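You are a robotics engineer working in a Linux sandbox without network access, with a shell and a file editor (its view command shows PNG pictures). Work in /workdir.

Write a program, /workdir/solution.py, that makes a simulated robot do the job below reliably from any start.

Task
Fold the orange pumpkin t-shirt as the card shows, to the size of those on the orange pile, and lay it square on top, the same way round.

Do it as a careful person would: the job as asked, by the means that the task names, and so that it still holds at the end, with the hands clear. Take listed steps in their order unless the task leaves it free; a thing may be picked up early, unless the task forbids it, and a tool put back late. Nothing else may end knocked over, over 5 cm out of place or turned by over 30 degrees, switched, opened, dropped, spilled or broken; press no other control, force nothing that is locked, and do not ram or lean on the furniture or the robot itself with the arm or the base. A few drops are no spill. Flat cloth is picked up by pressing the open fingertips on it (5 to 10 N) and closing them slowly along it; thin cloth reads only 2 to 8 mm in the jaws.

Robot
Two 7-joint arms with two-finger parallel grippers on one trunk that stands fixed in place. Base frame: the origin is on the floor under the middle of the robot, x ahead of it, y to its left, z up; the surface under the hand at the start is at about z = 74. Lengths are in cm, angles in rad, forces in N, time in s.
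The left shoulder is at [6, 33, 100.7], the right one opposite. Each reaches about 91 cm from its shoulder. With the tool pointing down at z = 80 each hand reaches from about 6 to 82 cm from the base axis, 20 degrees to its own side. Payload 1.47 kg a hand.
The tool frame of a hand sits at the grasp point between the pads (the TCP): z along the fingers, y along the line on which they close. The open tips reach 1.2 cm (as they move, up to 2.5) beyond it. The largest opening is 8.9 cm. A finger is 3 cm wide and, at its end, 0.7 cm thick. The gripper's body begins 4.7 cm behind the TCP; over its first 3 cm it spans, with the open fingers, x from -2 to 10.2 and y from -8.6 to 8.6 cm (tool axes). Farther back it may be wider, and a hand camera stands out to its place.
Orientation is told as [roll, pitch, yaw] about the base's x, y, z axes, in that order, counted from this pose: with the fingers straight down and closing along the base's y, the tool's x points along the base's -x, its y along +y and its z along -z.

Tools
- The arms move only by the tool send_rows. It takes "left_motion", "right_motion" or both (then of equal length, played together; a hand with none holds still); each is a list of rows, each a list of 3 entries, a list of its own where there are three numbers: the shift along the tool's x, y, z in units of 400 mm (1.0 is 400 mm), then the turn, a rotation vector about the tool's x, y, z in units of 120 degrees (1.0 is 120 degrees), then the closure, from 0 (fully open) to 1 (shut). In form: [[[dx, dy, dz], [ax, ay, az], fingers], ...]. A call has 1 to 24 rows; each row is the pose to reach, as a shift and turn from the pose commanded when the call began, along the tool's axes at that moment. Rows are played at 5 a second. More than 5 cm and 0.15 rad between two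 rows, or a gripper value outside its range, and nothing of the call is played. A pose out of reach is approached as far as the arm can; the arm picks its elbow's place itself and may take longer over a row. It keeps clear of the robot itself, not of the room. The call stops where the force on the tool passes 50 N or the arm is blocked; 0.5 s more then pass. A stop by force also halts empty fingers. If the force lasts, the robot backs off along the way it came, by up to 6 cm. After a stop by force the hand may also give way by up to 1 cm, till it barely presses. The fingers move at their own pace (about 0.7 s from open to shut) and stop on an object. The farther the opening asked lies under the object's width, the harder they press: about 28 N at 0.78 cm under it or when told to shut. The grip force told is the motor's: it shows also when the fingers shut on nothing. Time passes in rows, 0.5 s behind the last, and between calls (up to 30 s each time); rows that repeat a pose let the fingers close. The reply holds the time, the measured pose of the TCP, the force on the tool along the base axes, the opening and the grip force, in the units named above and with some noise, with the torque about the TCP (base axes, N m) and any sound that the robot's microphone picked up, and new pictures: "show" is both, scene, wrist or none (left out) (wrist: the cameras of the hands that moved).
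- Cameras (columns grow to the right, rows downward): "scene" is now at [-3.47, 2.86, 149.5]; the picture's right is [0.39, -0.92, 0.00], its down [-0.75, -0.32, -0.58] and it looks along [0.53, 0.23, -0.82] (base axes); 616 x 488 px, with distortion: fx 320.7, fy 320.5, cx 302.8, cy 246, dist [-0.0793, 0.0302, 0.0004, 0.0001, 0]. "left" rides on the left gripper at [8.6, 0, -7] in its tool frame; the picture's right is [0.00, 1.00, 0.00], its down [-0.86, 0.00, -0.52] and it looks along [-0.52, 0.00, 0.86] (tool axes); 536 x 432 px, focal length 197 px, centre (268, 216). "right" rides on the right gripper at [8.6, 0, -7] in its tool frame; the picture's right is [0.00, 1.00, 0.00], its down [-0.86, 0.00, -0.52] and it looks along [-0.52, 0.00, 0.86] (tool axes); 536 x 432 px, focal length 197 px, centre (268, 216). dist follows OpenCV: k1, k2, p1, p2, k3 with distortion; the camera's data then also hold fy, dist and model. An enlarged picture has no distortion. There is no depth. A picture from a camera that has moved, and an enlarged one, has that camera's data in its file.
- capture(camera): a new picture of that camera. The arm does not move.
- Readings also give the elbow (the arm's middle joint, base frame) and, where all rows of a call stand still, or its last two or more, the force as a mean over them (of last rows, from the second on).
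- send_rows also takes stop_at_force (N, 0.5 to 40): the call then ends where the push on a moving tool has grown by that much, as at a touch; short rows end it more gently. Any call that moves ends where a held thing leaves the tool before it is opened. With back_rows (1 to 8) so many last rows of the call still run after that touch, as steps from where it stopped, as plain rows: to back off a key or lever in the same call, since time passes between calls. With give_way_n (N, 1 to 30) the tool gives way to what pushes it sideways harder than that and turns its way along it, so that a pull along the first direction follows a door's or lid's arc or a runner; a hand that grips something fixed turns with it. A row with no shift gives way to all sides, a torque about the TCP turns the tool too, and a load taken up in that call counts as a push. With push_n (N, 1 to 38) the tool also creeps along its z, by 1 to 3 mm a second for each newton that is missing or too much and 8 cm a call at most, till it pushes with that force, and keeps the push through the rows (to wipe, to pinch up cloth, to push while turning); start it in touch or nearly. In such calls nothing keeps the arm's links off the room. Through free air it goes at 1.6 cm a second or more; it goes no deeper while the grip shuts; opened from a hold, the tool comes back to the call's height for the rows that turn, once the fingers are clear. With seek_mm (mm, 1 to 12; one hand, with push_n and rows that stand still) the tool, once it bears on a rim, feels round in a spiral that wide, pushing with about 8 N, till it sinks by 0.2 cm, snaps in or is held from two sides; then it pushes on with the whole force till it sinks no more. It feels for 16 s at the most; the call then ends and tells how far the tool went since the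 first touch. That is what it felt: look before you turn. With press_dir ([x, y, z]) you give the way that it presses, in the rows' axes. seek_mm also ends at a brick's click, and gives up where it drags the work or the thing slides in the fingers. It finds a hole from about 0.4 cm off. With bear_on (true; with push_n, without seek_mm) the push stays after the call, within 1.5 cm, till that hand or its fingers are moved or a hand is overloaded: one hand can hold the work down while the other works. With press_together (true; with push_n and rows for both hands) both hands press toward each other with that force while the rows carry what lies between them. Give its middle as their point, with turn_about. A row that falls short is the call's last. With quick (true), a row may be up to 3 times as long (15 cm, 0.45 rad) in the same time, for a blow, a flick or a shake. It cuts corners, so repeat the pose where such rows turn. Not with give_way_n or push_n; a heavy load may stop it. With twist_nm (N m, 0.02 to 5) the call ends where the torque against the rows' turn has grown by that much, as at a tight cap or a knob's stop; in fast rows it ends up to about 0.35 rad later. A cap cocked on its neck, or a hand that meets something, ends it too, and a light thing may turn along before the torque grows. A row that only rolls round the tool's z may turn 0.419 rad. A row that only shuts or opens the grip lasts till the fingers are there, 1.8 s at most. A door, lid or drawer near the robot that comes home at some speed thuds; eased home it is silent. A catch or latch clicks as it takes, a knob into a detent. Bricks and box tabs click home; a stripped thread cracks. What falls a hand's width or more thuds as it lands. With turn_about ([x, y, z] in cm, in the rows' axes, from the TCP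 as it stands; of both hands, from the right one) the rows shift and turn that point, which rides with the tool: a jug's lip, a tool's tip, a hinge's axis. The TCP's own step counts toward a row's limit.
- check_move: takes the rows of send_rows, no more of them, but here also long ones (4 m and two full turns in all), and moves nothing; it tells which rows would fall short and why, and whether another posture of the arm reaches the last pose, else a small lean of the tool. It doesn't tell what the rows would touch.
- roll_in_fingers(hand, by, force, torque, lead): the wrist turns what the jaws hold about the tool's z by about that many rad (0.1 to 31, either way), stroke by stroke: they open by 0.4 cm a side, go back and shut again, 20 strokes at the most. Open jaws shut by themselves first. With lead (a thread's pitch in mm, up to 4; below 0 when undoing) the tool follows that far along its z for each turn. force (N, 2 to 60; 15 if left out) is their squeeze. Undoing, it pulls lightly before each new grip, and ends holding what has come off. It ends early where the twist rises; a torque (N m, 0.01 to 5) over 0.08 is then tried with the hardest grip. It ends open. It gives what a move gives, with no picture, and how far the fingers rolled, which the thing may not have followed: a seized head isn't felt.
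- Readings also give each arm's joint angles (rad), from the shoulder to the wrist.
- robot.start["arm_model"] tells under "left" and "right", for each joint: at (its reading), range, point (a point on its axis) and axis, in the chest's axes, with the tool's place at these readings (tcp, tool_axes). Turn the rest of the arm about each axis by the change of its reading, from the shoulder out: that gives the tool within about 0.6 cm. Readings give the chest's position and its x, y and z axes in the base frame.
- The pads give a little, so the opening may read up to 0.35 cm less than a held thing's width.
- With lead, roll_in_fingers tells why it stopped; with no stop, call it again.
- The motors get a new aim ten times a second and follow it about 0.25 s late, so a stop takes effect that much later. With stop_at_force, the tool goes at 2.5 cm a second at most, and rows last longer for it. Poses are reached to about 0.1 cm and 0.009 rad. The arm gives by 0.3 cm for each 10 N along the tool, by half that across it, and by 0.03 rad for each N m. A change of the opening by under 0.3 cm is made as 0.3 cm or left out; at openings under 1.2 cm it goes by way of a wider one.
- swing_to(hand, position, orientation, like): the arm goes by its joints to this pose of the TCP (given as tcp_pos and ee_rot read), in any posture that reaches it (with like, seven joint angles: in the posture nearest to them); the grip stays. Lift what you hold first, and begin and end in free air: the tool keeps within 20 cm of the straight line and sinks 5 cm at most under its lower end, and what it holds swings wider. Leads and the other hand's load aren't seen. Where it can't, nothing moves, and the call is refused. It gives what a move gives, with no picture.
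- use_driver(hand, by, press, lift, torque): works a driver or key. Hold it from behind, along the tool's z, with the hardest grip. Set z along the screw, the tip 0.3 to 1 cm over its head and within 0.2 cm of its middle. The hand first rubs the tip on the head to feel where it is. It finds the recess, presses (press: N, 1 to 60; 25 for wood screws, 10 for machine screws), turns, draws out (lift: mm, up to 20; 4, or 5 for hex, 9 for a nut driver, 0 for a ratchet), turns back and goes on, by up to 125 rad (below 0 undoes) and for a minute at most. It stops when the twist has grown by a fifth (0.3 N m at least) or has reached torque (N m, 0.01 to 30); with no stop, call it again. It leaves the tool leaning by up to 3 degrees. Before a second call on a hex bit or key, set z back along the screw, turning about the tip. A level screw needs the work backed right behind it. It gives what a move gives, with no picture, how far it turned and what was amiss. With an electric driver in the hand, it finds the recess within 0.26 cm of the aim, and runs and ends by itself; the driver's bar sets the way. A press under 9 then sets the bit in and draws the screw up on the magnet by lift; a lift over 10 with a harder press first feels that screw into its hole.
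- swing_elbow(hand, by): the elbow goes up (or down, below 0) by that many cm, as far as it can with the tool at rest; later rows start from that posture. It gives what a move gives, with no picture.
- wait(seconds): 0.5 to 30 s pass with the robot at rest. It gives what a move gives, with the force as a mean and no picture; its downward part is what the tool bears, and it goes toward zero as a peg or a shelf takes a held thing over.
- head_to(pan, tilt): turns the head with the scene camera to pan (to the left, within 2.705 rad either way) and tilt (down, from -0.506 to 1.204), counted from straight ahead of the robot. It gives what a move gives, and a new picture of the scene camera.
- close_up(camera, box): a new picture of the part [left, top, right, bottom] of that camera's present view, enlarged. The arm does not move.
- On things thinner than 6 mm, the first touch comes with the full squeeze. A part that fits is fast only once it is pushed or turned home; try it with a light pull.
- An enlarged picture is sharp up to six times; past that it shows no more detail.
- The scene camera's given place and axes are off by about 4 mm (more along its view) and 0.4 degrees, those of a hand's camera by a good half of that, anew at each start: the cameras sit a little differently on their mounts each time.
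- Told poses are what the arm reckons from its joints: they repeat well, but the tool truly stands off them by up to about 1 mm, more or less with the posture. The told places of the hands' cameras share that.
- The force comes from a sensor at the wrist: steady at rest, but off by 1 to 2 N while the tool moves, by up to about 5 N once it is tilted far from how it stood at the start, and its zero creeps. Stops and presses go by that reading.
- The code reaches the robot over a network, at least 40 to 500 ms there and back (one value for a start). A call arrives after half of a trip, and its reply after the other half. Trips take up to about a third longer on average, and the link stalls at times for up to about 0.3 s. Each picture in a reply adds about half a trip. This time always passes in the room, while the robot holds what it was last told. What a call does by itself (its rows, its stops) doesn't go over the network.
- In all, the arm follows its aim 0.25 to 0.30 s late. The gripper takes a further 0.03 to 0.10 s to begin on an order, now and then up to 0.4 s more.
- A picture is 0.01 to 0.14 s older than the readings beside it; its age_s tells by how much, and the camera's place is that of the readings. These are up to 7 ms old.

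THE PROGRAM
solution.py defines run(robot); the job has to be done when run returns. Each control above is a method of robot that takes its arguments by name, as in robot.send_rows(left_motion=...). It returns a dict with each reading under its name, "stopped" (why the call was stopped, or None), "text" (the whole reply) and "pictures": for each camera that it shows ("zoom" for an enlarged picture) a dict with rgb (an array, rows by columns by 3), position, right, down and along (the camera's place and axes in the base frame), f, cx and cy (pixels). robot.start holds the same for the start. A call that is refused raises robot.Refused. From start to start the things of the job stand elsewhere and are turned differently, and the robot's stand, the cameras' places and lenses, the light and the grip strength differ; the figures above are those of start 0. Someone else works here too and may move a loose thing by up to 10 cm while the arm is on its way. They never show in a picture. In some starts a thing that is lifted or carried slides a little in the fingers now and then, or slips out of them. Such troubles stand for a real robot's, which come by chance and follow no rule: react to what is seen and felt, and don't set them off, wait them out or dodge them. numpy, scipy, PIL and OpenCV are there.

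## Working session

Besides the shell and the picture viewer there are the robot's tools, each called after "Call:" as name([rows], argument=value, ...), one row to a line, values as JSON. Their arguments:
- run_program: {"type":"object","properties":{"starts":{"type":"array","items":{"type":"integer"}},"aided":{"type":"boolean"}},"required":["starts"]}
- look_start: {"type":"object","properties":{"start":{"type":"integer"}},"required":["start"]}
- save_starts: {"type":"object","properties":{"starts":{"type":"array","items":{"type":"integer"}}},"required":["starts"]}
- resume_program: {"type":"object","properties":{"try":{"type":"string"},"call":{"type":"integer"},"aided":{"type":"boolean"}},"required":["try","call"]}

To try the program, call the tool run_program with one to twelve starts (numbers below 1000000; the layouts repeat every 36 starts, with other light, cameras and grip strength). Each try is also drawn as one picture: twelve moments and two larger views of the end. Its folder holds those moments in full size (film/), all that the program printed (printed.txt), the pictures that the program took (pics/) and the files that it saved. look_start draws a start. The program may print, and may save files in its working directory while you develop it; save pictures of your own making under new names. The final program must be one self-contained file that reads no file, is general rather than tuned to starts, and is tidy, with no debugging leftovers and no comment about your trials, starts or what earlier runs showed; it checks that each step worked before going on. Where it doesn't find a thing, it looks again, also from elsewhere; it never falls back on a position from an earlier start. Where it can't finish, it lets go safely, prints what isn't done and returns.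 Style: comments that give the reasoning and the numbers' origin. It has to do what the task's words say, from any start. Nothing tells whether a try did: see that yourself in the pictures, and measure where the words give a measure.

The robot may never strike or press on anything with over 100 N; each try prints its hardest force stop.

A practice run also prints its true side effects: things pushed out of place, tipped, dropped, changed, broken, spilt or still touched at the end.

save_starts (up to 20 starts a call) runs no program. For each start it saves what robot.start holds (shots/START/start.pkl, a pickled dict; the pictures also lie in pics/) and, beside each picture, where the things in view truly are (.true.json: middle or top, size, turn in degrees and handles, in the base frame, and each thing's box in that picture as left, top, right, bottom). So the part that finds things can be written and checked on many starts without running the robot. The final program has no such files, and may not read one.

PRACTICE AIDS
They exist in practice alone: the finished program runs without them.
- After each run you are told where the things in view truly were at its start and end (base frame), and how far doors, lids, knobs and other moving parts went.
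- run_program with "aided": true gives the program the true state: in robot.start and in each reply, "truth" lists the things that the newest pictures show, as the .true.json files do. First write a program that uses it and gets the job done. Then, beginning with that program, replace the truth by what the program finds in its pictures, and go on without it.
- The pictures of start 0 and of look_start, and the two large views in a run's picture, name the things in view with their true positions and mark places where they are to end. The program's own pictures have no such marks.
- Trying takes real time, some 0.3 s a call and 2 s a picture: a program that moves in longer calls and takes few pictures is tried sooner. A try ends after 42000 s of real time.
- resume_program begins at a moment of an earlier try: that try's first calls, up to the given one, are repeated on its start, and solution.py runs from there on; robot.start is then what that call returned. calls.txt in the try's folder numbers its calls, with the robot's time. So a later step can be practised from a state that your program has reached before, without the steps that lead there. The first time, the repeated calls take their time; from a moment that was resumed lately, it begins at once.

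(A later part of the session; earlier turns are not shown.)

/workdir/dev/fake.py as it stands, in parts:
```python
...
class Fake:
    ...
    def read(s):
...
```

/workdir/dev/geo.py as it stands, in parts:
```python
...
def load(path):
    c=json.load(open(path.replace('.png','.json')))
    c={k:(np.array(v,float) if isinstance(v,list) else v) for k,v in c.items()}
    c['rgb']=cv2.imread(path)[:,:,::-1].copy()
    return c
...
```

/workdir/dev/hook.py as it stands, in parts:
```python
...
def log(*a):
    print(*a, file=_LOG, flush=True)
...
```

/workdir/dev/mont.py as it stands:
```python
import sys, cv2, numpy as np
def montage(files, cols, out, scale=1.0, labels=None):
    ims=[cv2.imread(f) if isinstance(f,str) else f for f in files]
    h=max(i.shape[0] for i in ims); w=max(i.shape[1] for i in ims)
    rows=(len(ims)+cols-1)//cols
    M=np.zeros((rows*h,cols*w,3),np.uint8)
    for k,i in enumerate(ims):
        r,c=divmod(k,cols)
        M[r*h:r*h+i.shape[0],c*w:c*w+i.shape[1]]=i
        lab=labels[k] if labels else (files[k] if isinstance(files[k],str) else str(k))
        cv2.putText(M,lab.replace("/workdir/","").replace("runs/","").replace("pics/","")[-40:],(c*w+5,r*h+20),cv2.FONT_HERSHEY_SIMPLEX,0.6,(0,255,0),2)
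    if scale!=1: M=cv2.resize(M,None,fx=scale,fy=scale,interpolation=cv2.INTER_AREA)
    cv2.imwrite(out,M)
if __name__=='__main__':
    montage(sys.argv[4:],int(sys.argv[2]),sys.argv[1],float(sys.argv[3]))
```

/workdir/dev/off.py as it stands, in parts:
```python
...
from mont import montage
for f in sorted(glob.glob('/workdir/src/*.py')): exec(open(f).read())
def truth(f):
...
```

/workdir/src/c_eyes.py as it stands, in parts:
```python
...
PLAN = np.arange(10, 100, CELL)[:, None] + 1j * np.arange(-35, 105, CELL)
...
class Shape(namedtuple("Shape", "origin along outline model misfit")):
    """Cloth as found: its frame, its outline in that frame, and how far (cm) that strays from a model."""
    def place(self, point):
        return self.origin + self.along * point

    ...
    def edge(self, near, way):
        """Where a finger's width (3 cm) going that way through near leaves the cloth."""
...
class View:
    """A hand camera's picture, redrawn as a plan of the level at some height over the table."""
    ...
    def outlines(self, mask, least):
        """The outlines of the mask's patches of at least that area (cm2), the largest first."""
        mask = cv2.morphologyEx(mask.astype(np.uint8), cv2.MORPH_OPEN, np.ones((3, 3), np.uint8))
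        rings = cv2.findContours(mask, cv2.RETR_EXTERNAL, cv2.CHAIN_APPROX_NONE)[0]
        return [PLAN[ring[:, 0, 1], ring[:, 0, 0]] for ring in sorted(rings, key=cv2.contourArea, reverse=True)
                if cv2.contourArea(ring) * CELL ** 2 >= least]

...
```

Call:
run_program(starts=[54,79,81,85,86,88], aided=true)

```text
start 54: the program ran to its end; ended at 404 s after 196 calls; force stops 0; side effects: none; picture: runs/036_start54/film.png
truly, at the start (base frame, cm): orange pumpkin t-shirt middle [53.3, 26.6, 74.2], its own corners (two of the hem, then the upper outer ends) [[30.9, 38.6, 74.2], [35.1, 8.8, 74.2], [66.5, 5.2, 74.3], [60.1, 50.8, 74.3]], the middle of its top edge [71.1, 29.1, 74.2], 100% lying open; folded pumpkin t-shirt middle [48.5, 65.8, 77.0], turned -83.0 degrees; folded pumpkin t-shirt middle [48.0, 65.3, 75.0], turned -86.0 degrees; fudge bar middle [44.5, -12.5, 75.1], turned -4.0 degrees; orange treat box left inner wall middle [45.0, -24.2, 74.1], turned to 0.0 degrees (shut 90.0, open 0.0)
truly, at the end (base frame, cm): orange pumpkin t-shirt middle [47.5, 66.3, 79.2], its own corners (two of the hem, then the upper outer ends) [[55.7, 69.7, 78.6], [55.4, 62.9, 78.8], [52.2, 69.7, 79.8], [48.5, 62.2, 78.9]], the middle of its top edge [58.0, 67.6, 78.2], 27% lying open; orange treat box left front ear middle [37.4, -30.2, 74.1], turned to -0.0 degrees (shut 90.0, open 0.0); orange treat box left wall top middle [45.0, -26.9, 74.1], turned to 0.0 degrees (shut 90.0, open 0.0); orange treat box left outer wall middle [45.0, -29.7, 74.1], turned to -0.0 degrees (shut 90.0, open 0.0); orange treat box left inner wall middle [45.0, -24.2, 74.1], turned to 0.0 degrees (shut 90.0, open 0.0); orange treat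 box front wall middle [37.3, -41.0, 74.1], turned to 0.0 degrees (shut 90.0, open 0.0); fudge bar middle [44.5, -12.5, 75.1], turned -4.0 degrees; orange treat box middle [45.0, -41.0, 74.1], turned -90.0 degrees; orange treat box left back ear middle [52.6, -30.2, 74.1], turned to 0.0 degrees (shut 90.0, open 0.0); folded pumpkin t-shirt middle [48.8, 66.0, 77.0], turned -85.0 degrees; orange treat box back wall middle [52.7, -41.0, 74.1], turned to -0.0 degrees (shut 90.0, open 0.0); folded pumpkin t-shirt middle [48.4, 65.5, 75.0], turned -88.0 degrees; orange treat box right front ear middle [37.4, -51.8, 74.1], turned to -0.0 degrees (shut 90.0, open 0.0); orange treat box left lid wing middle [60.4, -31.5, 74.1], turned to 0.0 degrees (shut 90.0, open 0.0); orange treat box right outer wall middle [45.0, -52.3, 74.1], turned to -0.0 degrees (shut 90.0, open 0.0); orange treat box lid middle [60.2, -41.0, 74.1], turned to -0.0 degrees (shut 90.0, open 0.0)
truly, parts that move: orange treat box left inner wall turns from 90 (shut) to 0 (open) degrees: 0 at the start, 0 to 0 on the way, 0 at the end; orange treat box left wall top turns from 90 (shut) to 0 (open) degrees: 0 at the start, 0 to 0 on the way, 0 at the end; orange treat box left outer wall turns from 90 (shut) to 0 (open) degrees: -0 at the start, -0 to -0 on the way, -0 at the end; orange treat box left back ear turns from 90 (shut) to 0 (open) degrees: 0 at the start, 0 to 0 on the way, 0 at the end; orange treat box left front ear turns from 90 (shut) to 0 (open) degrees: -0 at the start, -0 to -0 on the way, -0 at the end; orange treat box left lid wing turns from 90 (shut) to 0 (open) degrees: 0 at the start, 0 to 0 on the way, 0 at the end; orange treat box front wall turns from 90 (shut) to 0 (open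) degrees: 0 at the start, 0 to 0 on the way, 0 at the end; orange treat box back wall turns from 90 (shut) to 0 (open) degrees: -0 at the start, -0 to -0 on the way, -0 at the end
The stack measures 16.6 x 19.8 cm; its edges are within 1.0 cm of the pile's.
Not done: the shirt does not lie folded and square on the pile, as stopped in row 4 (left hand): the held thing left the tool; the commanded pose is now the measured one.

start 79: the program ran to its end; ended at 387 s after 195 calls; force stops 0; side effects: none; picture: runs/036_start79/film.png
truly, at the start (base frame, cm): orange pumpkin t-shirt middle [53.4, 32.7, 74.2], its own corners (two of the hem, then the upper outer ends) [[30.9, 44.5, 74.2], [35.4, 14.7, 74.2], [66.8, 11.4, 74.3], [59.9, 56.9, 74.3]], the middle of its top edge [71.2, 35.4, 74.2], 100% lying open; fudge bar middle [44.5, -7.5, 75.1], turned -4.0 degrees; folded pumpkin t-shirt middle [46.0, 68.9, 77.0], turned -86.0 degrees; orange treat box left inner wall middle [45.0, -19.2, 74.1], turned to 0.0 degrees (shut 90.0, open 0.0); folded pumpkin t-shirt middle [45.6, 68.2, 75.0], turned -89.0 degrees; orange treat box left wall top middle [45.0, -21.9, 74.1], turned to 0.0 degrees (shut 90.0, open 0.0); orange treat box left outer wall middle [45.0, -24.7, 74.1], turned to -0.0 degrees (shut 90.0, open 0.0); orange treat box left back ear middle [52.6, -25.3, 74.1], turned to 0.0 degrees (shut 90.0, open 0.0); orange treat box left front ear middle [37.4, -25.3, 74.1], turned to -0.0 degrees (shut 90.0, open 0.0); orange treat box left lid wing middle [60.4, -26.6, 74.1], turned to 0.0 degrees (shut 90.0, open 0.0)
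truly, at the end (base frame, cm): orange pumpkin t-shirt middle [45.2, 69.1, 79.1], its own corners (two of the hem, then the upper outer ends) [[54.0, 72.3, 78.6], [53.2, 64.8, 78.7], [48.7, 74.5, 79.5], [47.4, 64.0, 79.1]], the middle of its top edge [55.8, 70.2, 78.2], 28% lying open; orange treat box left front ear middle [37.4, -25.3, 74.1], turned to -0.0 degrees (shut 90.0, open 0.0); orange treat box front wall middle [37.3, -36.0, 74.1], turned to 0.0 degrees (shut 90.0, open 0.0); orange treat box left outer wall middle [45.0, -24.7, 74.1], turned to -0.0 degrees (shut 90.0, open 0.0); orange treat box left wall top middle [45.0, -21.9, 74.1], turned to 0.0 degrees (shut 90.0, open 0.0); orange treat box left inner wall middle [45.0, -19.2, 74.1], turned to 0.0 degrees (shut 90.0, open 0.0); orange treat box middle [45.0, -36.0, 74.1], turned -90.0 degrees; orange treat box left back ear middle [52.6, -25.3, 74.1], turned to 0.0 degrees (shut 90.0, open 0.0); orange treat box right front ear middle [37.4, -46.8, 74.1], turned to -0.0 degrees (shut 90.0, open 0.0); orange treat box back wall middle [52.7, -36.0, 74.1], turned to -0.0 degrees (shut 90.0, open 0.0); folded pumpkin t-shirt middle [46.2, 69.0, 77.0], turned -88.0 degrees; fudge bar middle [44.5, -7.5, 75.1], turned -4.0 degrees; orange treat box right outer wall middle [45.0, -47.3, 74.1], turned to -0.0 degrees (shut 90.0, open 0.0); folded pumpkin t-shirt middle [45.7, 68.5, 75.0], turned -91.0 degrees; orange treat box right wall top middle [45.0, -50.1, 74.1], turned to 0.0 degrees (shut 90.0, open 0.0); orange treat box left lid wing middle [60.4, -26.6, 74.1], turned to 0.0 degrees (shut 90.0, open 0.0)
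truly, parts that move: orange treat box left inner wall turns from 90 (shut) to 0 (open) degrees: 0 at the start, 0 to 0 on the way, 0 at the end; orange treat box left wall top turns from 90 (shut) to 0 (open) degrees: 0 at the start, 0 to 0 on the way, 0 at the end; orange treat box left outer wall turns from 90 (shut) to 0 (open) degrees: -0 at the start, -0 to -0 on the way, -0 at the end; orange treat box left back ear turns from 90 (shut) to 0 (open) degrees: 0 at the start, 0 to 0 on the way, 0 at the end; orange treat box left front ear turns from 90 (shut) to 0 (open) degrees: -0 at the start, -0 to -0 on the way, -0 at the end; orange treat box left lid wing turns from 90 (shut) to 0 (open) degrees: 0 at the start, 0 to 0 on the way, 0 at the end; orange treat box back wall turns from 90 (shut) to 0 (open) degrees: -0 at the start, -0 to -0 on the way, -0 at the end; orange treat box front wall turns from 90 (shut) to 0 (open) degrees: 0 at the start, 0 to 0 on the way, 0 at the end
The stack measures 16.8 x 20.2 cm; its edges are within 1.2 cm of the pile's.
Not done: the shirt does not lie folded and square on the pile, as stopped in row 4 (left hand): the held thing left the tool; the commanded pose is now the measured one.

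start 81: the program ran to its end; ended at 388 s after 188 calls; force stops 0; side effects: none; picture: runs/036_start81/film.png
truly, at the start (base frame, cm): orange pumpkin t-shirt middle [53.4, 29.9, 74.2], its own corners (two of the hem, then the upper outer ends) [[32.2, 43.9, 74.2], [33.7, 13.8, 74.2], [64.6, 7.4, 74.3], [62.3, 53.4, 74.3]], the middle of its top edge [71.4, 30.8, 74.2], 100% lying open; fudge bar middle [44.5, -7.5, 75.1], turned -4.0 degrees; orange treat box left inner wall middle [45.0, -19.2, 74.1], turned to 0.0 degrees (shut 90.0, open 0.0); orange treat box left wall top middle [45.0, -21.9, 74.1], turned to 0.0 degrees (shut 90.0, open 0.0); folded pumpkin t-shirt middle [49.9, 72.5, 77.0], turned -86.0 degrees; orange treat box left outer wall middle [45.0, -24.7, 74.1], turned to -0.0 degrees (shut 90.0, open 0.0); folded pumpkin t-shirt middle [49.5, 71.8, 75.0], turned -89.0 degrees; orange treat box left back ear middle [52.6, -25.3, 74.1], turned to 0.0 degrees (shut 90.0, open 0.0); orange treat box left front ear middle [37.4, -25.3, 74.1], turned to -0.0 degrees (shut 90.0, open 0.0)
truly, at the end (base frame, cm): orange pumpkin t-shirt middle [49.0, 72.0, 79.2], its own corners (two of the hem, then the upper outer ends) [[56.8, 76.1, 78.9], [57.0, 69.3, 78.6], [54.2, 77.1, 80.0], [51.7, 68.7, 79.0]], the middle of its top edge [59.4, 73.4, 78.0], 28% lying open; orange treat box left front ear middle [37.4, -25.3, 74.1], turned to -0.0 degrees (shut 90.0, open 0.0); orange treat box front wall middle [37.3, -36.0, 74.1], turned to 0.0 degrees (shut 90.0, open 0.0); orange treat box left outer wall middle [45.0, -24.7, 74.1], turned to -0.0 degrees (shut 90.0, open 0.0); orange treat box left wall top middle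 [45.0, -21.9, 74.1], turned to 0.0 degrees (shut 90.0, open 0.0); orange treat box left inner wall middle [45.0, -19.2, 74.1], turned to 0.0 degrees (shut 90.0, open 0.0); orange treat box middle [45.0, -36.0, 74.1], turned -90.0 degrees; orange treat box left back ear middle [52.6, -25.3, 74.1], turned to 0.0 degrees (shut 90.0, open 0.0); orange treat box right front ear middle [37.4, -46.8, 74.1], turned to -0.0 degrees (shut 90.0, open 0.0); orange treat box back wall middle [52.7, -36.0, 74.1], turned to -0.0 degrees (shut 90.0, open 0.0); folded pumpkin t-shirt middle [49.4, 72.3, 77.0], turned -87.0 degrees; fudge bar middle [44.5, -7.5, 75.1], turned -4.0 degrees; orange treat box right outer wall middle [45.0, -47.3, 74.1], turned to -0.0 degrees (shut 90.0, open 0.0); folded pumpkin t-shirt middle [48.9, 71.7, 75.0], turned -90.0 degrees; orange treat box right wall top middle [45.0, -50.1, 74.1], turned to 0.0 degrees (shut 90.0, open 0.0); orange treat box left lid wing middle [60.4, -26.6, 74.1], turned to 0.0 degrees (shut 90.0, open 0.0)
truly, parts that move: orange treat box left inner wall turns from 90 (shut) to 0 (open) degrees: 0 at the start, 0 to 0 on the way, 0 at the end; orange treat box left wall top turns from 90 (shut) to 0 (open) degrees: 0 at the start, 0 to 0 on the way, 0 at the end; orange treat box left outer wall turns from 90 (shut) to 0 (open) degrees: -0 at the start, -0 to -0 on the way, -0 at the end; orange treat box left back ear turns from 90 (shut) to 0 (open) degrees: 0 at the start, 0 to 0 on the way, 0 at the end; orange treat box left front ear turns from 90 (shut) to 0 (open) degrees: -0 at the start, -0 to -0 on the way, -0 at the end; orange treat box left lid wing turns from 90 (shut) to 0 (open) degrees: 0 at the start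, 0 to 0 on the way, 0 at the end; orange treat box back wall turns from 90 (shut) to 0 (open) degrees: -0 at the start, -0 to -0 on the way, -0 at the end; orange treat box front wall turns from 90 (shut) to 0 (open) degrees: 0 at the start, 0 to 0 on the way, 0 at the end
The stack measures 17.4 x 20.6 cm; its edges are within 1.6 cm of the pile's.
Not done: the shirt does not lie folded and square on the pile, as its size or its edges are off.

start 85: the program ran to its end; ended at 383 s after 194 calls; force stops 0; side effects: none; picture: runs/036_start85/film.png
truly, at the start (base frame, cm): orange pumpkin t-shirt middle [56.3, 29.9, 74.2], its own corners (two of the hem, then the upper outer ends) [[35.0, 43.8, 74.2], [36.6, 13.8, 74.2], [67.6, 7.5, 74.3], [65.1, 53.4, 74.3]], the middle of its top edge [74.3, 30.9, 74.2], 100% lying open; fudge bar middle [49.5, -12.5, 75.1], turned -4.0 degrees; orange treat box left inner wall middle [50.0, -24.2, 74.1], turned to 0.0 degrees (shut 90.0, open 0.0); orange treat box left wall top middle [50.0, -26.9, 74.1], turned to 0.0 degrees (shut 90.0, open 0.0); orange treat box left outer wall middle [50.0, -29.7, 74.1], turned to -0.0 degrees (shut 90.0, open 0.0); orange treat box left front ear middle [42.4, -30.3, 74.1], turned to -0.0 degrees (shut 90.0, open 0.0); folded pumpkin t-shirt middle [51.7, 65.4, 77.0], turned -97.0 degrees; folded pumpkin t-shirt middle [50.9, 64.8, 75.0], turned -99.0 degrees; orange treat box left back ear middle [57.6, -30.3, 74.1], turned to 0.0 degrees (shut 90.0, open 0.0)
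truly, at the end (base frame, cm): orange pumpkin t-shirt middle [51.3, 65.5, 79.1], its own corners (two of the hem, then the upper outer ends) [[60.9, 67.0, 78.6], [58.8, 60.8, 79.0], [56.3, 69.0, 79.5], [53.5, 61.5, 79.3]], the middle of its top edge [61.5, 65.1, 78.3], 29% lying open; orange treat box left front ear middle [42.4, -30.3, 74.1], turned to -0.0 degrees (shut 90.0, open 0.0); orange treat box left wall top middle [50.0, -26.9, 74.1], turned to 0.0 degrees (shut 90.0, open 0.0); orange treat box left outer wall middle [50.0, -29.7, 74.1], turned to -0.0 degrees (shut 90.0, open 0.0); orange treat box left inner wall middle [50.0, -24.2, 74.1], turned to 0.0 degrees (shut 90.0, open 0.0); orange treat box front wall middle [42.3, -41.0, 74.1], turned to 0.0 degrees (shut 90.0, open 0.0); fudge bar middle [49.5, -12.5, 75.1], turned -4.0 degrees; orange treat box middle [50.0, -41.0, 74.1], turned -90.0 degrees; folded pumpkin t-shirt middle [52.4, 65.2, 77.0], turned -97.0 degrees; orange treat box left back ear middle [57.6, -30.3, 74.1], turned to 0.0 degrees (shut 90.0, open 0.0); folded pumpkin t-shirt middle [51.7, 64.7, 75.0], turned -99.0 degrees; orange treat box right front ear middle [42.4, -51.8, 74.1], turned to -0.0 degrees (shut 90.0, open 0.0); orange treat box back wall middle [57.7, -41.0, 74.1], turned to -0.0 degrees (shut 90.0, open 0.0); orange treat box right outer wall middle [50.0, -52.3, 74.1], turned to -0.0 degrees (shut 90.0, open 0.0); orange treat box left lid wing middle [65.4, -31.6, 74.1], turned to 0.0 degrees (shut 90.0, open 0.0); orange treat box right wall top middle [50.0, -55.1, 74.1], turned to 0.0 degrees (shut 90.0, open 0.0)
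truly, parts that move: orange treat box left inner wall turns from 90 (shut) to 0 (open) degrees: 0 at the start, 0 to 0 on the way, 0 at the end; orange treat box left wall top turns from 90 (shut) to 0 (open) degrees: 0 at the start, 0 to 0 on the way, 0 at the end; orange treat box left outer wall turns from 90 (shut) to 0 (open) degrees: -0 at the start, -0 to -0 on the way, -0 at the end; orange treat box left front ear turns from 90 (shut) to 0 (open) degrees: -0 at the start, -0 to -0 on the way, -0 at the end; orange treat box left back ear turns from 90 (shut) to 0 (open) degrees: 0 at the start, 0 to 0 on the way, 0 at the end; orange treat box left lid wing turns from 90 (shut) to 0 (open) degrees: 0 at the start, 0 to 0 on the way, 0 at the end; orange treat box front wall turns from 90 (shut) to 0 (open) degrees: 0 at the start, 0 to 0 on the way, 0 at the end; orange treat box back wall turns from 90 (shut) to 0 (open) degrees: -0 at the start, -0 to -0 on the way, -0 at the end
The stack measures 17.2 x 19.4 cm; its edges are within 1.0 cm of the pile's.
Not done: the shirt does not lie folded and square on the pile, as stopped in row 4 (left hand): the held thing left the tool; the commanded pose is now the measured one.

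start 86: the program ran to its end; ended at 371 s after 194 calls; force stops 0; side effects: none; picture: runs/036_start86/film.png
truly, at the start (base frame, cm): orange pumpkin t-shirt middle [52.4, 28.5, 74.2], its own corners (two of the hem, then the upper outer ends) [[30.6, 41.6, 74.2], [33.4, 11.7, 74.2], [64.6, 6.5, 74.3], [60.3, 52.4, 74.3]], the middle of its top edge [70.3, 30.2, 74.2], 100% lying open; folded pumpkin t-shirt middle [45.8, 66.2, 77.0], turned -86.0 degrees; folded pumpkin t-shirt middle [45.3, 65.5, 75.0], turned -88.0 degrees; fudge bar middle [44.5, -12.5, 75.1], turned -4.0 degrees; orange treat box left inner wall middle [45.0, -24.2, 74.1], turned to 0.0 degrees (shut 90.0, open 0.0)
truly, at the end (base frame, cm): orange pumpkin t-shirt middle [44.8, 66.3, 79.1], its own corners (two of the hem, then the upper outer ends) [[54.1, 70.3, 78.9], [52.9, 61.4, 78.6], [47.8, 71.2, 79.4], [46.5, 61.0, 79.5]], the middle of its top edge [55.1, 67.6, 78.3], 28% lying open; orange treat box left front ear middle [37.4, -30.3, 74.1], turned to -0.0 degrees (shut 90.0, open 0.0); orange treat box left wall top middle [45.0, -26.9, 74.1], turned to 0.0 degrees (shut 90.0, open 0.0); orange treat box left inner wall middle [45.0, -24.2, 74.1], turned to 0.0 degrees (shut 90.0, open 0.0); orange treat box left outer wall middle [45.0, -29.7, 74.1], turned to -0.0 degrees (shut 90.0, open 0.0); orange treat box front wall middle [37.3, -41.0, 74.1], turned to 0.0 degrees (shut 90.0, open 0.0); fudge bar middle [44.5, -12.5, 75.1], turned -4.0 degrees; orange treat box middle [45.0, -41.0, 74.1], turned -90.0 degrees; orange treat box left back ear middle [52.6, -30.3, 74.1], turned to 0.0 degrees (shut 90.0, open 0.0); folded pumpkin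 t-shirt middle [45.9, 66.3, 77.0], turned -88.0 degrees; orange treat box back wall middle [52.7, -41.0, 74.1], turned to -0.0 degrees (shut 90.0, open 0.0); folded pumpkin t-shirt middle [45.4, 65.7, 75.0], turned -90.0 degrees; orange treat box right front ear middle [37.4, -51.8, 74.1], turned to -0.0 degrees (shut 90.0, open 0.0); orange treat box left lid wing middle [60.4, -31.6, 74.1], turned to 0.0 degrees (shut 90.0, open 0.0); orange treat box right outer wall middle [45.0, -52.3, 74.1], turned to -0.0 degrees (shut 90.0, open 0.0); orange treat box lid middle [60.2, -41.0, 74.1], turned to -0.0 degrees (shut 90.0, open 0.0)
truly, parts that move: orange treat box left inner wall turns from 90 (shut) to 0 (open) degrees: 0 at the start, 0 to 0 on the way, 0 at the end; orange treat box left wall top turns from 90 (shut) to 0 (open) degrees: 0 at the start, 0 to 0 on the way, 0 at the end; orange treat box left outer wall turns from 90 (shut) to 0 (open) degrees: -0 at the start, -0 to -0 on the way, -0 at the end; orange treat box left back ear turns from 90 (shut) to 0 (open) degrees: 0 at the start, 0 to 0 on the way, 0 at the end; orange treat box left front ear turns from 90 (shut) to 0 (open) degrees: -0 at the start, -0 to -0 on the way, -0 at the end; orange treat box left lid wing turns from 90 (shut) to 0 (open) degrees: 0 at the start, 0 to 0 on the way, 0 at the end; orange treat box front wall turns from 90 (shut) to 0 (open) degrees: 0 at the start, 0 to 0 on the way, 0 at the end; orange treat box back wall turns from 90 (shut) to 0 (open) degrees: -0 at the start, -0 to -0 on the way, -0 at the end
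The stack measures 16.7 x 19.8 cm; its edges are within 1.0 cm of the pile's.
Not done: the shirt does not lie folded and square on the pile, as stopped in row 4 (left hand): the held thing left the tool; the commanded pose is now the measured one.

start 88: the program ran to its end; ended at 348 s after 189 calls; force stops 0; side effects: none; picture: runs/036_start88/film.png
truly, at the start (base frame, cm): orange pumpkin t-shirt middle [55.1, 26.1, 74.2], its own corners (two of the hem, then the upper outer ends) [[33.9, 40.3, 74.2], [35.3, 10.2, 74.2], [66.2, 3.6, 74.3], [64.2, 49.6, 74.3]], the middle of its top edge [73.1, 26.9, 74.2], 100% lying open; fudge bar middle [44.5, -12.5, 75.1], turned -4.0 degrees; orange treat box left inner wall middle [45.0, -24.2, 74.1], turned to 0.0 degrees (shut 90.0, open 0.0); folded pumpkin t-shirt middle [47.2, 64.8, 77.0], turned -94.0 degrees; folded pumpkin t-shirt middle [46.5, 64.1, 75.0], turned -97.0 degrees; orange treat box left wall top middle [45.0, -26.9, 74.1], turned to 0.0 degrees (shut 90.0, open 0.0); orange treat box left outer wall middle [45.0, -29.7, 74.1], turned to -0.0 degrees (shut 90.0, open 0.0); orange treat box left back ear middle [52.6, -30.2, 74.1], turned to 0.0 degrees (shut 90.0, open 0.0); orange treat box left front ear middle [37.4, -30.2, 74.1], turned to -0.0 degrees (shut 90.0, open 0.0)
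truly, at the end (base frame, cm): orange pumpkin t-shirt middle [45.6, 64.7, 79.2], its own corners (two of the hem, then the upper outer ends) [[54.8, 66.2, 79.2], [54.9, 61.0, 78.4], [48.7, 69.3, 79.6], [45.3, 60.9, 79.0]], the middle of its top edge [55.9, 65.7, 78.5], 28% lying open; orange treat box left front ear middle [37.4, -30.2, 74.1], turned to -0.0 degrees (shut 90.0, open 0.0); orange treat box left wall top middle [45.0, -26.9, 74.1], turned to 0.0 degrees (shut 90.0, open 0.0); orange treat box left outer wall middle [45.0, -29.7, 74.1], turned to -0.0 degrees (shut 90.0, open 0.0); orange treat box left inner wall middle [45.0, -24.2, 74.1], turned to 0.0 degrees (shut 90.0, open 0.0); orange treat box front wall middle [37.3, -41.0, 74.1], turned to 0.0 degrees (shut 90.0, open 0.0); fudge bar middle [44.5, -12.5, 75.1], turned -4.0 degrees; orange treat box middle [45.0, -41.0, 74.1], turned -90.0 degrees; orange treat box left back ear middle [52.6, -30.2, 74.1], turned to 0.0 degrees (shut 90.0, open 0.0); folded pumpkin t-shirt middle [47.9, 64.6, 77.0], turned -94.0 degrees; orange treat box back wall middle [52.7, -41.0, 74.1], turned to -0.0 degrees (shut 90.0, open 0.0); folded pumpkin t-shirt middle [47.2, 64.0, 75.0], turned -97.0 degrees; orange treat box right front ear middle [37.4, -51.8, 74.1], turned to -0.0 degrees (shut 90.0, open 0.0); orange treat box left lid wing middle [60.4, -31.5, 74.1], turned to 0.0 degrees (shut 90.0, open 0.0); orange treat box right outer wall middle [45.0, -52.3, 74.1], turned to -0.0 degrees (shut 90.0, open 0.0); orange treat box lid middle [60.2, -41.0, 74.1], turned to -0.0 degrees (shut 90.0, open 0.0)
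truly, parts that move: orange treat box left inner wall turns from 90 (shut) to 0 (open) degrees: 0 at the start, 0 to 0 on the way, 0 at the end; orange treat box left wall top turns from 90 (shut) to 0 (open) degrees: 0 at the start, 0 to 0 on the way, 0 at the end; orange treat box left outer wall turns from 90 (shut) to 0 (open) degrees: -0 at the start, -0 to -0 on the way, -0 at the end; orange treat box left back ear turns from 90 (shut) to 0 (open) degrees: 0 at the start, 0 to 0 on the way, 0 at the end; orange treat box left front ear turns from 90 (shut) to 0 (open) degrees: -0 at the start, -0 to -0 on the way, -0 at the end; orange treat box left lid wing turns from 90 (shut) to 0 (open) degrees: 0 at the start, 0 to 0 on the way, 0 at the end; orange treat box back wall turns from 90 (shut) to 0 (open) degrees: -0 at the start, -0 to -0 on the way, -0 at the end; orange treat box front wall turns from 90 (shut) to 0 (open) degrees: 0 at the start, 0 to 0 on the way, 0 at the end
The stack measures 16.9 x 20.0 cm; its edges are within 1.7 cm of the pile's.
Not done: the shirt does not lie folded and square on the pile, as its size or its edges are off.
```

```bash
cd /workdir && for d in runs/036_*; do echo == $d; grep -E "NOTE|STOP|SEEN PILE" $d/log.txt | cut -c1-150 | grep -v "^ *TEXT"| head -8; done; python3 dev/mont.py /tmp/a.png 6 0.66 runs/036_*/h1.png runs/036_*/h2.png runs/036_*/k06.png runs/036_*/k08.png
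```

```text
== runs/036_start54
SEEN PILE (48.6,65.8) 5.1 off (-0.2,1.2) misfit 0.64 u -9.5..8.7 v -8.4..8.5 [78.1]
SEEN PILE (49.0,23.0) -0.1 off (-0.0,0.6) misfit 0.64 u -9.4..8.8 v -8.2..8.4 [78.1]
SEEN PILE (48.5,23.4) 1.7 off (-0.4,0.4) misfit 0.53 u -9.9..9.3 v -8.3..8.1 [81.6]
SEEN PILE (48.6,23.5) 1.2 off (-0.3,0.5) misfit 0.43 u -10.1..9.7 v -8.4..8.3 [80.9]
NOTE s [80.9]
174 send_rows smooth_stack/pat t=360.9 w=1821 STOP stopped in row 4 (left hand): the held thing left the tool; the commanded pose is now the measured 
SEEN PILE (49.2,51.8) 4.8 off (0.2,0.8) misfit 0.41 u -10.1..9.8 v -8.6..8.2 [80.8]
SEEN PILE (48.7,66.5) 4.9 off (0.1,0.8) misfit 0.41 u -10.1..9.7 v -8.5..8.3 [80.8]
== runs/036_start79
SEEN PILE (46.4,68.8) 1.8 off (-0.2,1.3) misfit 0.68 u -9.5..8.7 v -8.2..8.5 [77.7]
SEEN PILE (48.9,26.7) 0.2 off (-0.1,0.3) misfit 0.70 u -9.3..8.7 v -8.1..8.5 [77.7]
SEEN PILE (48.8,27.0) 2.1 off (-0.1,0.3) misfit 0.47 u -9.9..9.4 v -8.6..8.1 [81.4]
SEEN PILE (48.9,27.1) 1.9 off (-0.0,0.4) misfit 0.42 u -10.3..9.8 v -8.6..8.3 [80.7]
NOTE s [80.7]
173 send_rows smooth_stack/pat t=341.0 w=1728 STOP stopped in row 4 (left hand): the held thing left the tool; the commanded pose is now the measured 
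SEEN PILE (47.2,54.9) 9.6 off (-0.0,0.7) misfit 0.42 u -10.4..9.9 v -8.8..8.3 [80.5]
SEEN PILE (46.6,69.3) 2.2 off (0.2,0.6) misfit 0.42 u -10.3..9.8 v -8.7..8.3 [80.5]
== runs/036_start81
SEEN PILE (50.4,72.0) 2.5 off (0.1,1.1) misfit 0.58 u -9.6..8.9 v -8.4..8.7 [77.8]
SEEN PILE (48.9,26.4) 0.1 off (-0.1,0.4) misfit 0.58 u -9.5..8.9 v -8.4..8.6 [77.8]
SEEN PILE (49.5,26.4) 4.8 off (0.6,0.0) misfit 0.37 u -10.1..9.5 v -8.9..8.7 [81.6]
SEEN PILE (49.4,26.5) 4.9 off (0.4,0.1) misfit 0.44 u -10.4..9.7 v -9.0..8.7 [80.7]
NOTE s [80.7]
SEEN PILE (49.9,56.1) 4.7 off (-0.2,0.1) misfit 0.45 u -10.4..9.7 v -9.0..8.7 [80.7]
SEEN PILE (50.2,72.0) 6.2 off (-0.2,-0.0) misfit 0.45 u -10.4..10.0 v -9.0..8.7 [80.7]
== runs/036_start85
SEEN PILE (51.8,65.2) -7.6 off (-0.0,1.1) misfit 0.70 u -9.5..8.6 v -8.3..8.5 [77.6]
SEEN PILE (48.9,23.3) -0.3 off (-0.1,0.7) misfit 0.70 u -9.3..8.7 v -8.3..8.4 [77.6]
SEEN PILE (48.5,23.7) -0.3 off (-0.4,0.4) misfit 0.38 u -9.7..9.3 v -8.9..8.3 [81.4]
SEEN PILE (48.5,23.7) -0.3 off (-0.4,0.4) misfit 0.33 u -9.9..9.5 v -8.7..8.5 [80.5]
NOTE s [80.5]
172 send_rows smooth_stack/pat t=341.1 w=1700 STOP stopped in row 4 (left hand): the held thing left the tool; the commanded pose is now the measured 
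SEEN PILE (50.3,51.2) -2.1 off (0.2,0.5) misfit 0.33 u -10.0..9.6 v -8.7..8.6 [80.6]
SEEN PILE (52.3,65.5) -7.7 off (0.5,0.3) misfit 0.32 u -10.0..9.5 v -8.8..8.7 [80.6]
== runs/036_start86
SEEN PILE (46.3,66.1) 2.4 off (-0.3,1.4) misfit 0.71 u -9.5..8.6 v -8.3..8.6 [77.4]
SEEN PILE (48.9,22.0) 0.8 off (-0.1,0.4) misfit 0.71 u -9.4..8.6 v -8.3..8.4 [77.4]
SEEN PILE (48.8,22.3) 1.8 off (-0.1,0.3) misfit 0.50 u -9.7..9.1 v -8.6..8.2 [81.6]
SEEN PILE (48.8,22.4) 2.4 off (-0.1,0.4) misfit 0.39 u -10.0..9.6 v -8.6..8.2 [80.9]
NOTE s [80.9]
172 send_rows smooth_stack/pat t=329.9 w=1713 STOP stopped in row 4 (left hand): the held thing left the tool; the commanded pose is now the measured 
SEEN PILE (47.1,51.5) 10.2 off (0.0,0.7) misfit 0.38 u -10.1..9.7 v -8.9..8.2 [80.8]
SEEN PILE (46.4,66.7) 3.6 off (0.1,0.6) misfit 0.37 u -10.1..9.6 v -8.8..8.3 [80.8]
== runs/036_start88
SEEN PILE (47.1,64.5) -4.5 off (0.0,1.3) misfit 0.65 u -9.5..8.7 v -8.4..8.5 [78.0]
SEEN PILE (49.0,22.8) -0.9 off (0.0,0.4) misfit 0.67 u -9.5..8.7 v -8.2..8.5 [78.0]
SEEN PILE (48.2,23.0) 0.1 off (-0.8,0.2) misfit 0.44 u -9.9..9.6 v -8.4..8.2 [81.7]
SEEN PILE (48.0,23.1) -0.2 off (-1.0,0.3) misfit 0.38 u -10.0..9.8 v -8.5..8.3 [80.8]
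NOTE s [80.8]
SEEN PILE (46.5,50.3) 6.8 off (-0.4,0.2) misfit 0.37 u -10.1..9.8 v -8.7..8.4 [80.8]
SEEN PILE (46.9,64.8) -4.1 off (0.1,0.3) misfit 0.37 u -10.1..9.8 v -8.7..8.4 [80.8]
```

View /tmp/a.png

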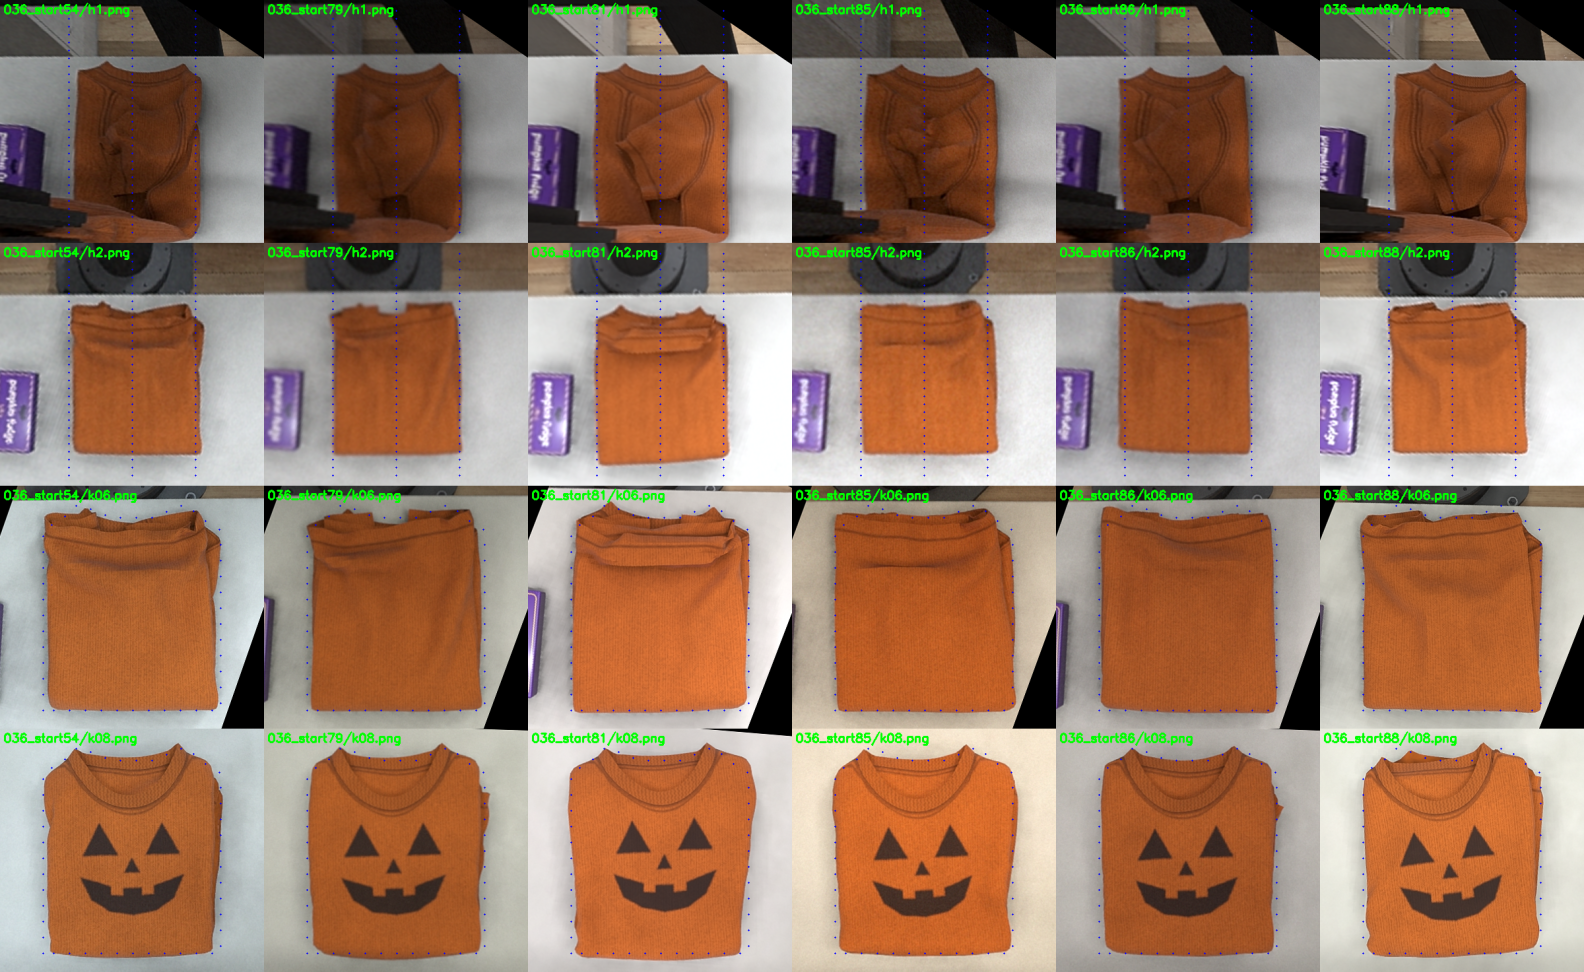

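```bash
cd /workdir && f=$(ls shots/*/pics/*left.true.json | head -1); echo $f; python3 - <<E
import json,glob
for f in glob.glob('shots/0/pics/*.true.json')[:3]:
    d=json.load(open(f)); d=d if isinstance(d,list) else d.get('things',d)
    for t in d:
        if 'shirt' in t['name']: print(t)
    break
E
for d in runs/03[56]_*; do echo -n "$d "; grep "SEEN PILE" $d/log.txt | sed -n '2p;4p' | sed -E 's/SEEN PILE //; s/off [^ ]* misfit [^ ]* //' | tr '\n' '|'; echo; done; grep -h -A2 -E "^[0-9]+ send_rows turn_onto_pile" runs/036_start88/log.txt | grep -v -- "--" | sed -E 's/ q\[.*//' | tail -24
```

```text
shots/0/pics/000_left.true.json
{'name': 'orange pumpkin t-shirt', 'centre': [53.3, 29.8, 74.2], 'corners': [[64.2, 7.2, 74.3], [62.5, 53.2, 74.3], [32.2, 44.1, 74.2], [33.4, 14.0, 74.2]], 'top_z': 74.9, 'own_corners': [[32.2, 44.1, 74.2], [33.4, 14.0, 74.2], [64.2, 7.2, 74.3], [62.5, 53.2, 74.3]], 'lies_open': 1.0, 'neck': [71.3, 30.5, 74.2], 'box': [228, 175, 377, 291]}
{'name': 'folded pumpkin t-shirt', 'centre': [45.6, 66.3, 77.0], 'size': [18.0, 19.9, 2.0], 'yaw': -87.0, 'tilt': 0, 'foot_top_z': [76.0, 78.1], 'box': [144, 181, 214, 225]}
{'name': 'folded pumpkin t-shirt', 'centre': [45.2, 65.6, 75.0], 'size': [18.0, 19.9, 2.0], 'yaw': -90.0, 'tilt': 0, 'foot_top_z': [73.7, 76.2], 'box': [147, 193, 217, 226]}
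runs/035_start47 (48.9,27.5) 0.0 u -9.5..8.7 v -8.3..8.5 [77.2]|(48.7,27.7) 0.4 u -9.9..9.5 v -8.3..8.1 [80.9]|
runs/035_start48 (48.9,32.2) 0.5 u -9.3..8.7 v -8.3..8.3 [77.7]|(48.9,32.1) 2.2 u -10.3..9.5 v -8.3..8.2 [81.4]|
runs/035_start49 (48.8,22.9) -0.3 u -9.4..8.6 v -8.3..8.3 [77.6]|(48.2,22.8) -0.6 u -10.1..9.6 v -8.6..8.3 [80.7]|
runs/035_start50 (48.9,22.2) 0.3 u -9.5..8.7 v -8.3..8.4 [77.9]|(48.5,22.3) 2.2 u -10.1..9.4 v -9.0..8.7 [80.9]|
runs/035_start51 (49.0,21.7) 1.7 u -9.6..8.7 v -8.3..8.5 [78.0]|(48.6,22.0) 3.0 u -10.4..10.0 v -8.9..8.6 [81.0]|
runs/035_start52 (48.8,23.1) -0.9 u -9.6..8.9 v -8.1..8.4 [77.7]|(48.8,23.2) 0.3 u -10.1..9.5 v -8.5..8.4 [80.6]|
runs/036_start54 (49.0,23.0) -0.1 u -9.4..8.8 v -8.2..8.4 [78.1]|(48.6,23.5) 1.2 u -10.1..9.7 v -8.4..8.3 [80.9]|
runs/036_start79 (48.9,26.7) 0.2 u -9.3..8.7 v -8.1..8.5 [77.7]|(48.9,27.1) 1.9 u -10.3..9.8 v -8.6..8.3 [80.7]|
runs/036_start81 (48.9,26.4) 0.1 u -9.5..8.9 v -8.4..8.6 [77.8]|(49.4,26.5) 4.9 u -10.4..9.7 v -9.0..8.7 [80.7]|
runs/036_start85 (48.9,23.3) -0.3 u -9.3..8.7 v -8.3..8.4 [77.6]|(48.5,23.7) -0.3 u -9.9..9.5 v -8.7..8.5 [80.5]|
runs/036_start86 (48.9,22.0) 0.8 u -9.4..8.6 v -8.3..8.4 [77.4]|(48.8,22.4) 2.4 u -10.0..9.6 v -8.6..8.2 [80.9]|
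runs/036_start88 (49.0,22.8) -0.9 u -9.5..8.7 v -8.2..8.5 [78.0]|(48.0,23.1) -0.2 u -10.0..9.8 v -8.5..8.3 [80.8]|
134 send_rows turn_onto_pile/pinch/press_on/press t=245.2 w=1043
     l [48.5, 9.0, 77.7] F[0.0, 0.1, 0.2] g4.0
     r [48.7, -3.4, 77.7] F[-0.6, -0.9, 0.1] g3.87
135 send_rows turn_onto_pile/pinch/press_on/press t=246.8 w=1066
     l [48.4, 8.9, 76.9] F[0.6, 1.2, 7.1] g4.03
     r [48.6, -3.3, 76.9] F[1.0, -1.9, 6.5] g3.93
137 send_rows turn_onto_pile/pinch t=249.2 w=1114
     l [46.8, 8.7, 77.1] F[1.5, 0.0, 6.4] g0.88
     r [46.9, -3.2, 77.1] F[1.7, -0.5, 7.3] g0.75
138 send_rows turn_onto_pile/lift/lift t=252.7 w=1176
     l [38.4, 8.6, 101.3] F[-0.2, -0.4, -0.3] g0.83
     r [38.6, -3.6, 101.2] F[0.3, -0.3, -0.4] g0.73
140 send_rows turn_onto_pile/lay t=256.5 w=1238
     l [57.6, 28.8, 97.2] F[-0.2, -0.6, -0.3] g0.81
     r [57.5, 16.5, 97.2] F[-0.5, 1.5, -0.4] g0.68
141 send_rows turn_onto_pile/lay t=259.9 w=1303
     l [41.0, 29.1, 82.6] F[0.6, -0.4, 0.5] g0.81
     r [40.8, 16.8, 82.6] F[-0.4, 1.1, -0.1] g0.68
142 send_rows turn_onto_pile t=261.6 w=1326
     l [39.1, 29.1, 83.2] F[-0.1, 0.1, -0.3] g5.04
     r [38.9, 16.9, 83.1] F[-0.4, 0.8, -0.2] g4.97
143 send_rows turn_onto_pile t=262.8 w=1328
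     l [37.8, 31.0, 88.3] F[-0.3, 0.3, -0.5] g5.04
     r [37.6, 15.0, 88.2] F[-0.4, -0.8, -0.6] g4.97
```

```bash
cd /workdir && cat > /tmp/h.py <<'E'
import glob,pickle
exec(''.join(open(f).read() for f in sorted(glob.glob('/workdir/src/*.py'))))
def middle(shape,u): return ((shape.edge(u+8j,1j)+shape.edge(u-8j,-1j))/2).imag
for d in sorted(glob.glob('/workdir/runs/036_*')):
    s,p=pickle.load(open(d+'/h1.pkl','rb')); s=Shape(*s)
    v=View(p,1.0); o=min(v.outlines(v.orange&(PLAN.real>s.place(35.8).real),100),key=lambda o:abs(o-s.place(30)).mean())
    n=s._replace(outline=(o-s.origin)/s.along)
    s2,p2=pickle.load(open(d+'/h2.pkl','rb')); v2=View(p2,1.5); o2=min(v2.outlines(v2.orange&(PLAN.real>s.place(35.8).real),100),key=lambda o:abs(o-s.place(30)).mean()); n2=s._replace(outline=(o2-s.origin)/s.along)
    print(d[-2:],'before hem %.2f %.2f sh %.2f'%(middle(s,3),middle(s,8),middle(s,32)),'| top',[round(middle(n,u),2) for u in (24,27,30)],'w %.1f'%abs(n.edge(30+8j,1j)-n.edge(30-8j,-1j)),'neck %.1f'%n.outline.real.max(),'| after',[(round(n2.edge(u+8j,1j).imag,1),round(n2.edge(u-8j,-1j).imag,1)) for u in (19,25,31)],'top sides',(round(n.edge(30+8j,1j).imag,1),round(n.edge(30-8j,-1j).imag,1)))
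E
python3 /tmp/h.py | sed 's/np.float64//g'
```

```text
54 before hem 0.14 0.04 sh 0.17 | top [-0.58, -0.66, -0.85] w 15.2 neck 35.1 | after [(7.1, -8.3), (7.1, -8.3), (7.2, -8.6)] top sides (6.8, -8.4)
79 before hem 0.06 0.14 sh 0.11 | top [-0.24, -0.23, -0.2] w 15.4 neck 35.0 | after [(7.6, -7.8), (7.7, -7.7), (7.5, -7.7)] top sides (7.5, -7.9)
81 before hem -0.20 -0.07 sh 0.08 | top [-0.12, -0.22, -0.24] w 16.2 neck 34.8 | after [(7.7, -8.3), (7.8, -8.2), (7.7, -8.1)] top sides (7.9, -8.3)
85 before hem 0.01 0.03 sh 0.10 | top [-0.83, -0.82, -0.91] w 16.2 neck 34.8 | after [(7.6, -8.8), (7.8, -8.8), (7.6, -8.6)] top sides (7.2, -9.0)
86 before hem 0.12 0.02 sh -0.00 | top [0.47, 0.48, 0.59] w 15.6 neck 34.8 | after [(8.4, -7.6), (8.4, -7.4), (8.4, -7.4)] top sides (8.4, -7.2)
88 before hem -0.10 -0.03 sh 0.10 | top [-0.95, -1.06, -1.09] w 16.0 neck 34.8 | after [(7.2, -9.1), (7.4, -8.9), (7.5, -9.1)] top sides (6.9, -9.1)
```

```bash
cd /workdir && python3 - <<'E'
import glob,re,numpy as np
for d in sorted(glob.glob('runs/03[3-6]_*')):
    L=open(d+'/log.txt').read()
    try:
        pk=re.findall(r'SEEN \(([-\d.]+),([-\d.]+)\) ([-\d.]+)',L)[-1]
        m=re.findall(r'send_rows turn_onto_pile/pinch t.*\n +l \[([^\]]*)\].*? g([\d.]+).*\n +r \[([^\]]*)\].*? g([\d.]+)',L)[-1]
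        ps=re.findall(r'SEEN PILE \(([-\d.]+),([-\d.]+)\) ([-\d.]+) off \(([-\d.]+),([-\d.]+)\)',L)
        l,r=eval(m[0]),eval(m[2]); g=complex(l[0]-r[0],l[1]-r[1]); a=np.exp(1j*np.radians(float(pk[2])))
        sk=np.degrees(np.angle(g/(-1j*a)))
        print(d[5:],'grip skew %.1f'%sk,'gaps',m[1],m[3],'result turn %.1f'%(float(ps[2][2])-float(ps[1][2])),'off',ps[2][3:])
    except Exception as e: pass
E
```

```text
033_start36 grip skew 0.6 gaps 0.72 0.83 result turn 0.4 off ('-0.1', '0.1')
033_start38 grip skew -0.7 gaps 0.81 0.85 result turn 0.8 off ('0.4', '-0.6')
033_start39 grip skew -0.8 gaps 0.76 0.84 result turn 1.8 off ('0.0', '0.1')
033_start40 grip skew 1.2 gaps 0.85 0.75 result turn 1.3 off ('-0.6', '0.1')
033_start43 grip skew 2.1 gaps 0.91 0.83 result turn 2.5 off ('-0.6', '0.7')
033_start44 grip skew -1.0 gaps 0.88 0.88 result turn -1.5 off ('0.5', '-0.5')
033_start45 grip skew 0.9 gaps 0.8 0.84 result turn 2.2 off ('0.2', '-0.0')
035_start47 grip skew 0.4 gaps 0.75 0.81 result turn 0.8 off ('-0.3', '0.1')
035_start48 grip skew -0.4 gaps 0.84 0.68 result turn 1.9 off ('-0.0', '-0.1')
035_start49 grip skew -1.7 gaps 0.76 0.76 result turn 0.7 off ('-0.6', '-0.0')
035_start50 grip skew -1.6 gaps 0.8 0.8 result turn 2.3 off ('-0.4', '0.1')
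035_start51 grip skew 0.5 gaps 0.88 0.82 result turn 0.9 off ('-0.4', '0.2')
035_start52 grip skew 0.8 gaps 0.75 0.82 result turn 1.3 off ('0.0', '0.0')
036_start54 grip skew -0.7 gaps 0.77 0.71 result turn 1.8 off ('-0.4', '0.4')
036_start79 grip skew 1.0 gaps 0.84 0.76 result turn 1.9 off ('-0.1', '0.3')
036_start81 grip skew 0.8 gaps 0.76 0.76 result turn 4.7 off ('0.6', '0.0')
036_start85 grip skew -0.6 gaps 0.78 0.85 result turn 0.0 off ('-0.4', '0.4')
036_start86 grip skew -1.7 gaps 0.79 0.79 result turn 1.0 off ('-0.1', '0.3')
036_start88 grip skew -1.0 gaps 0.88 0.75 result turn 1.0 off ('-0.8', '0.2')
```

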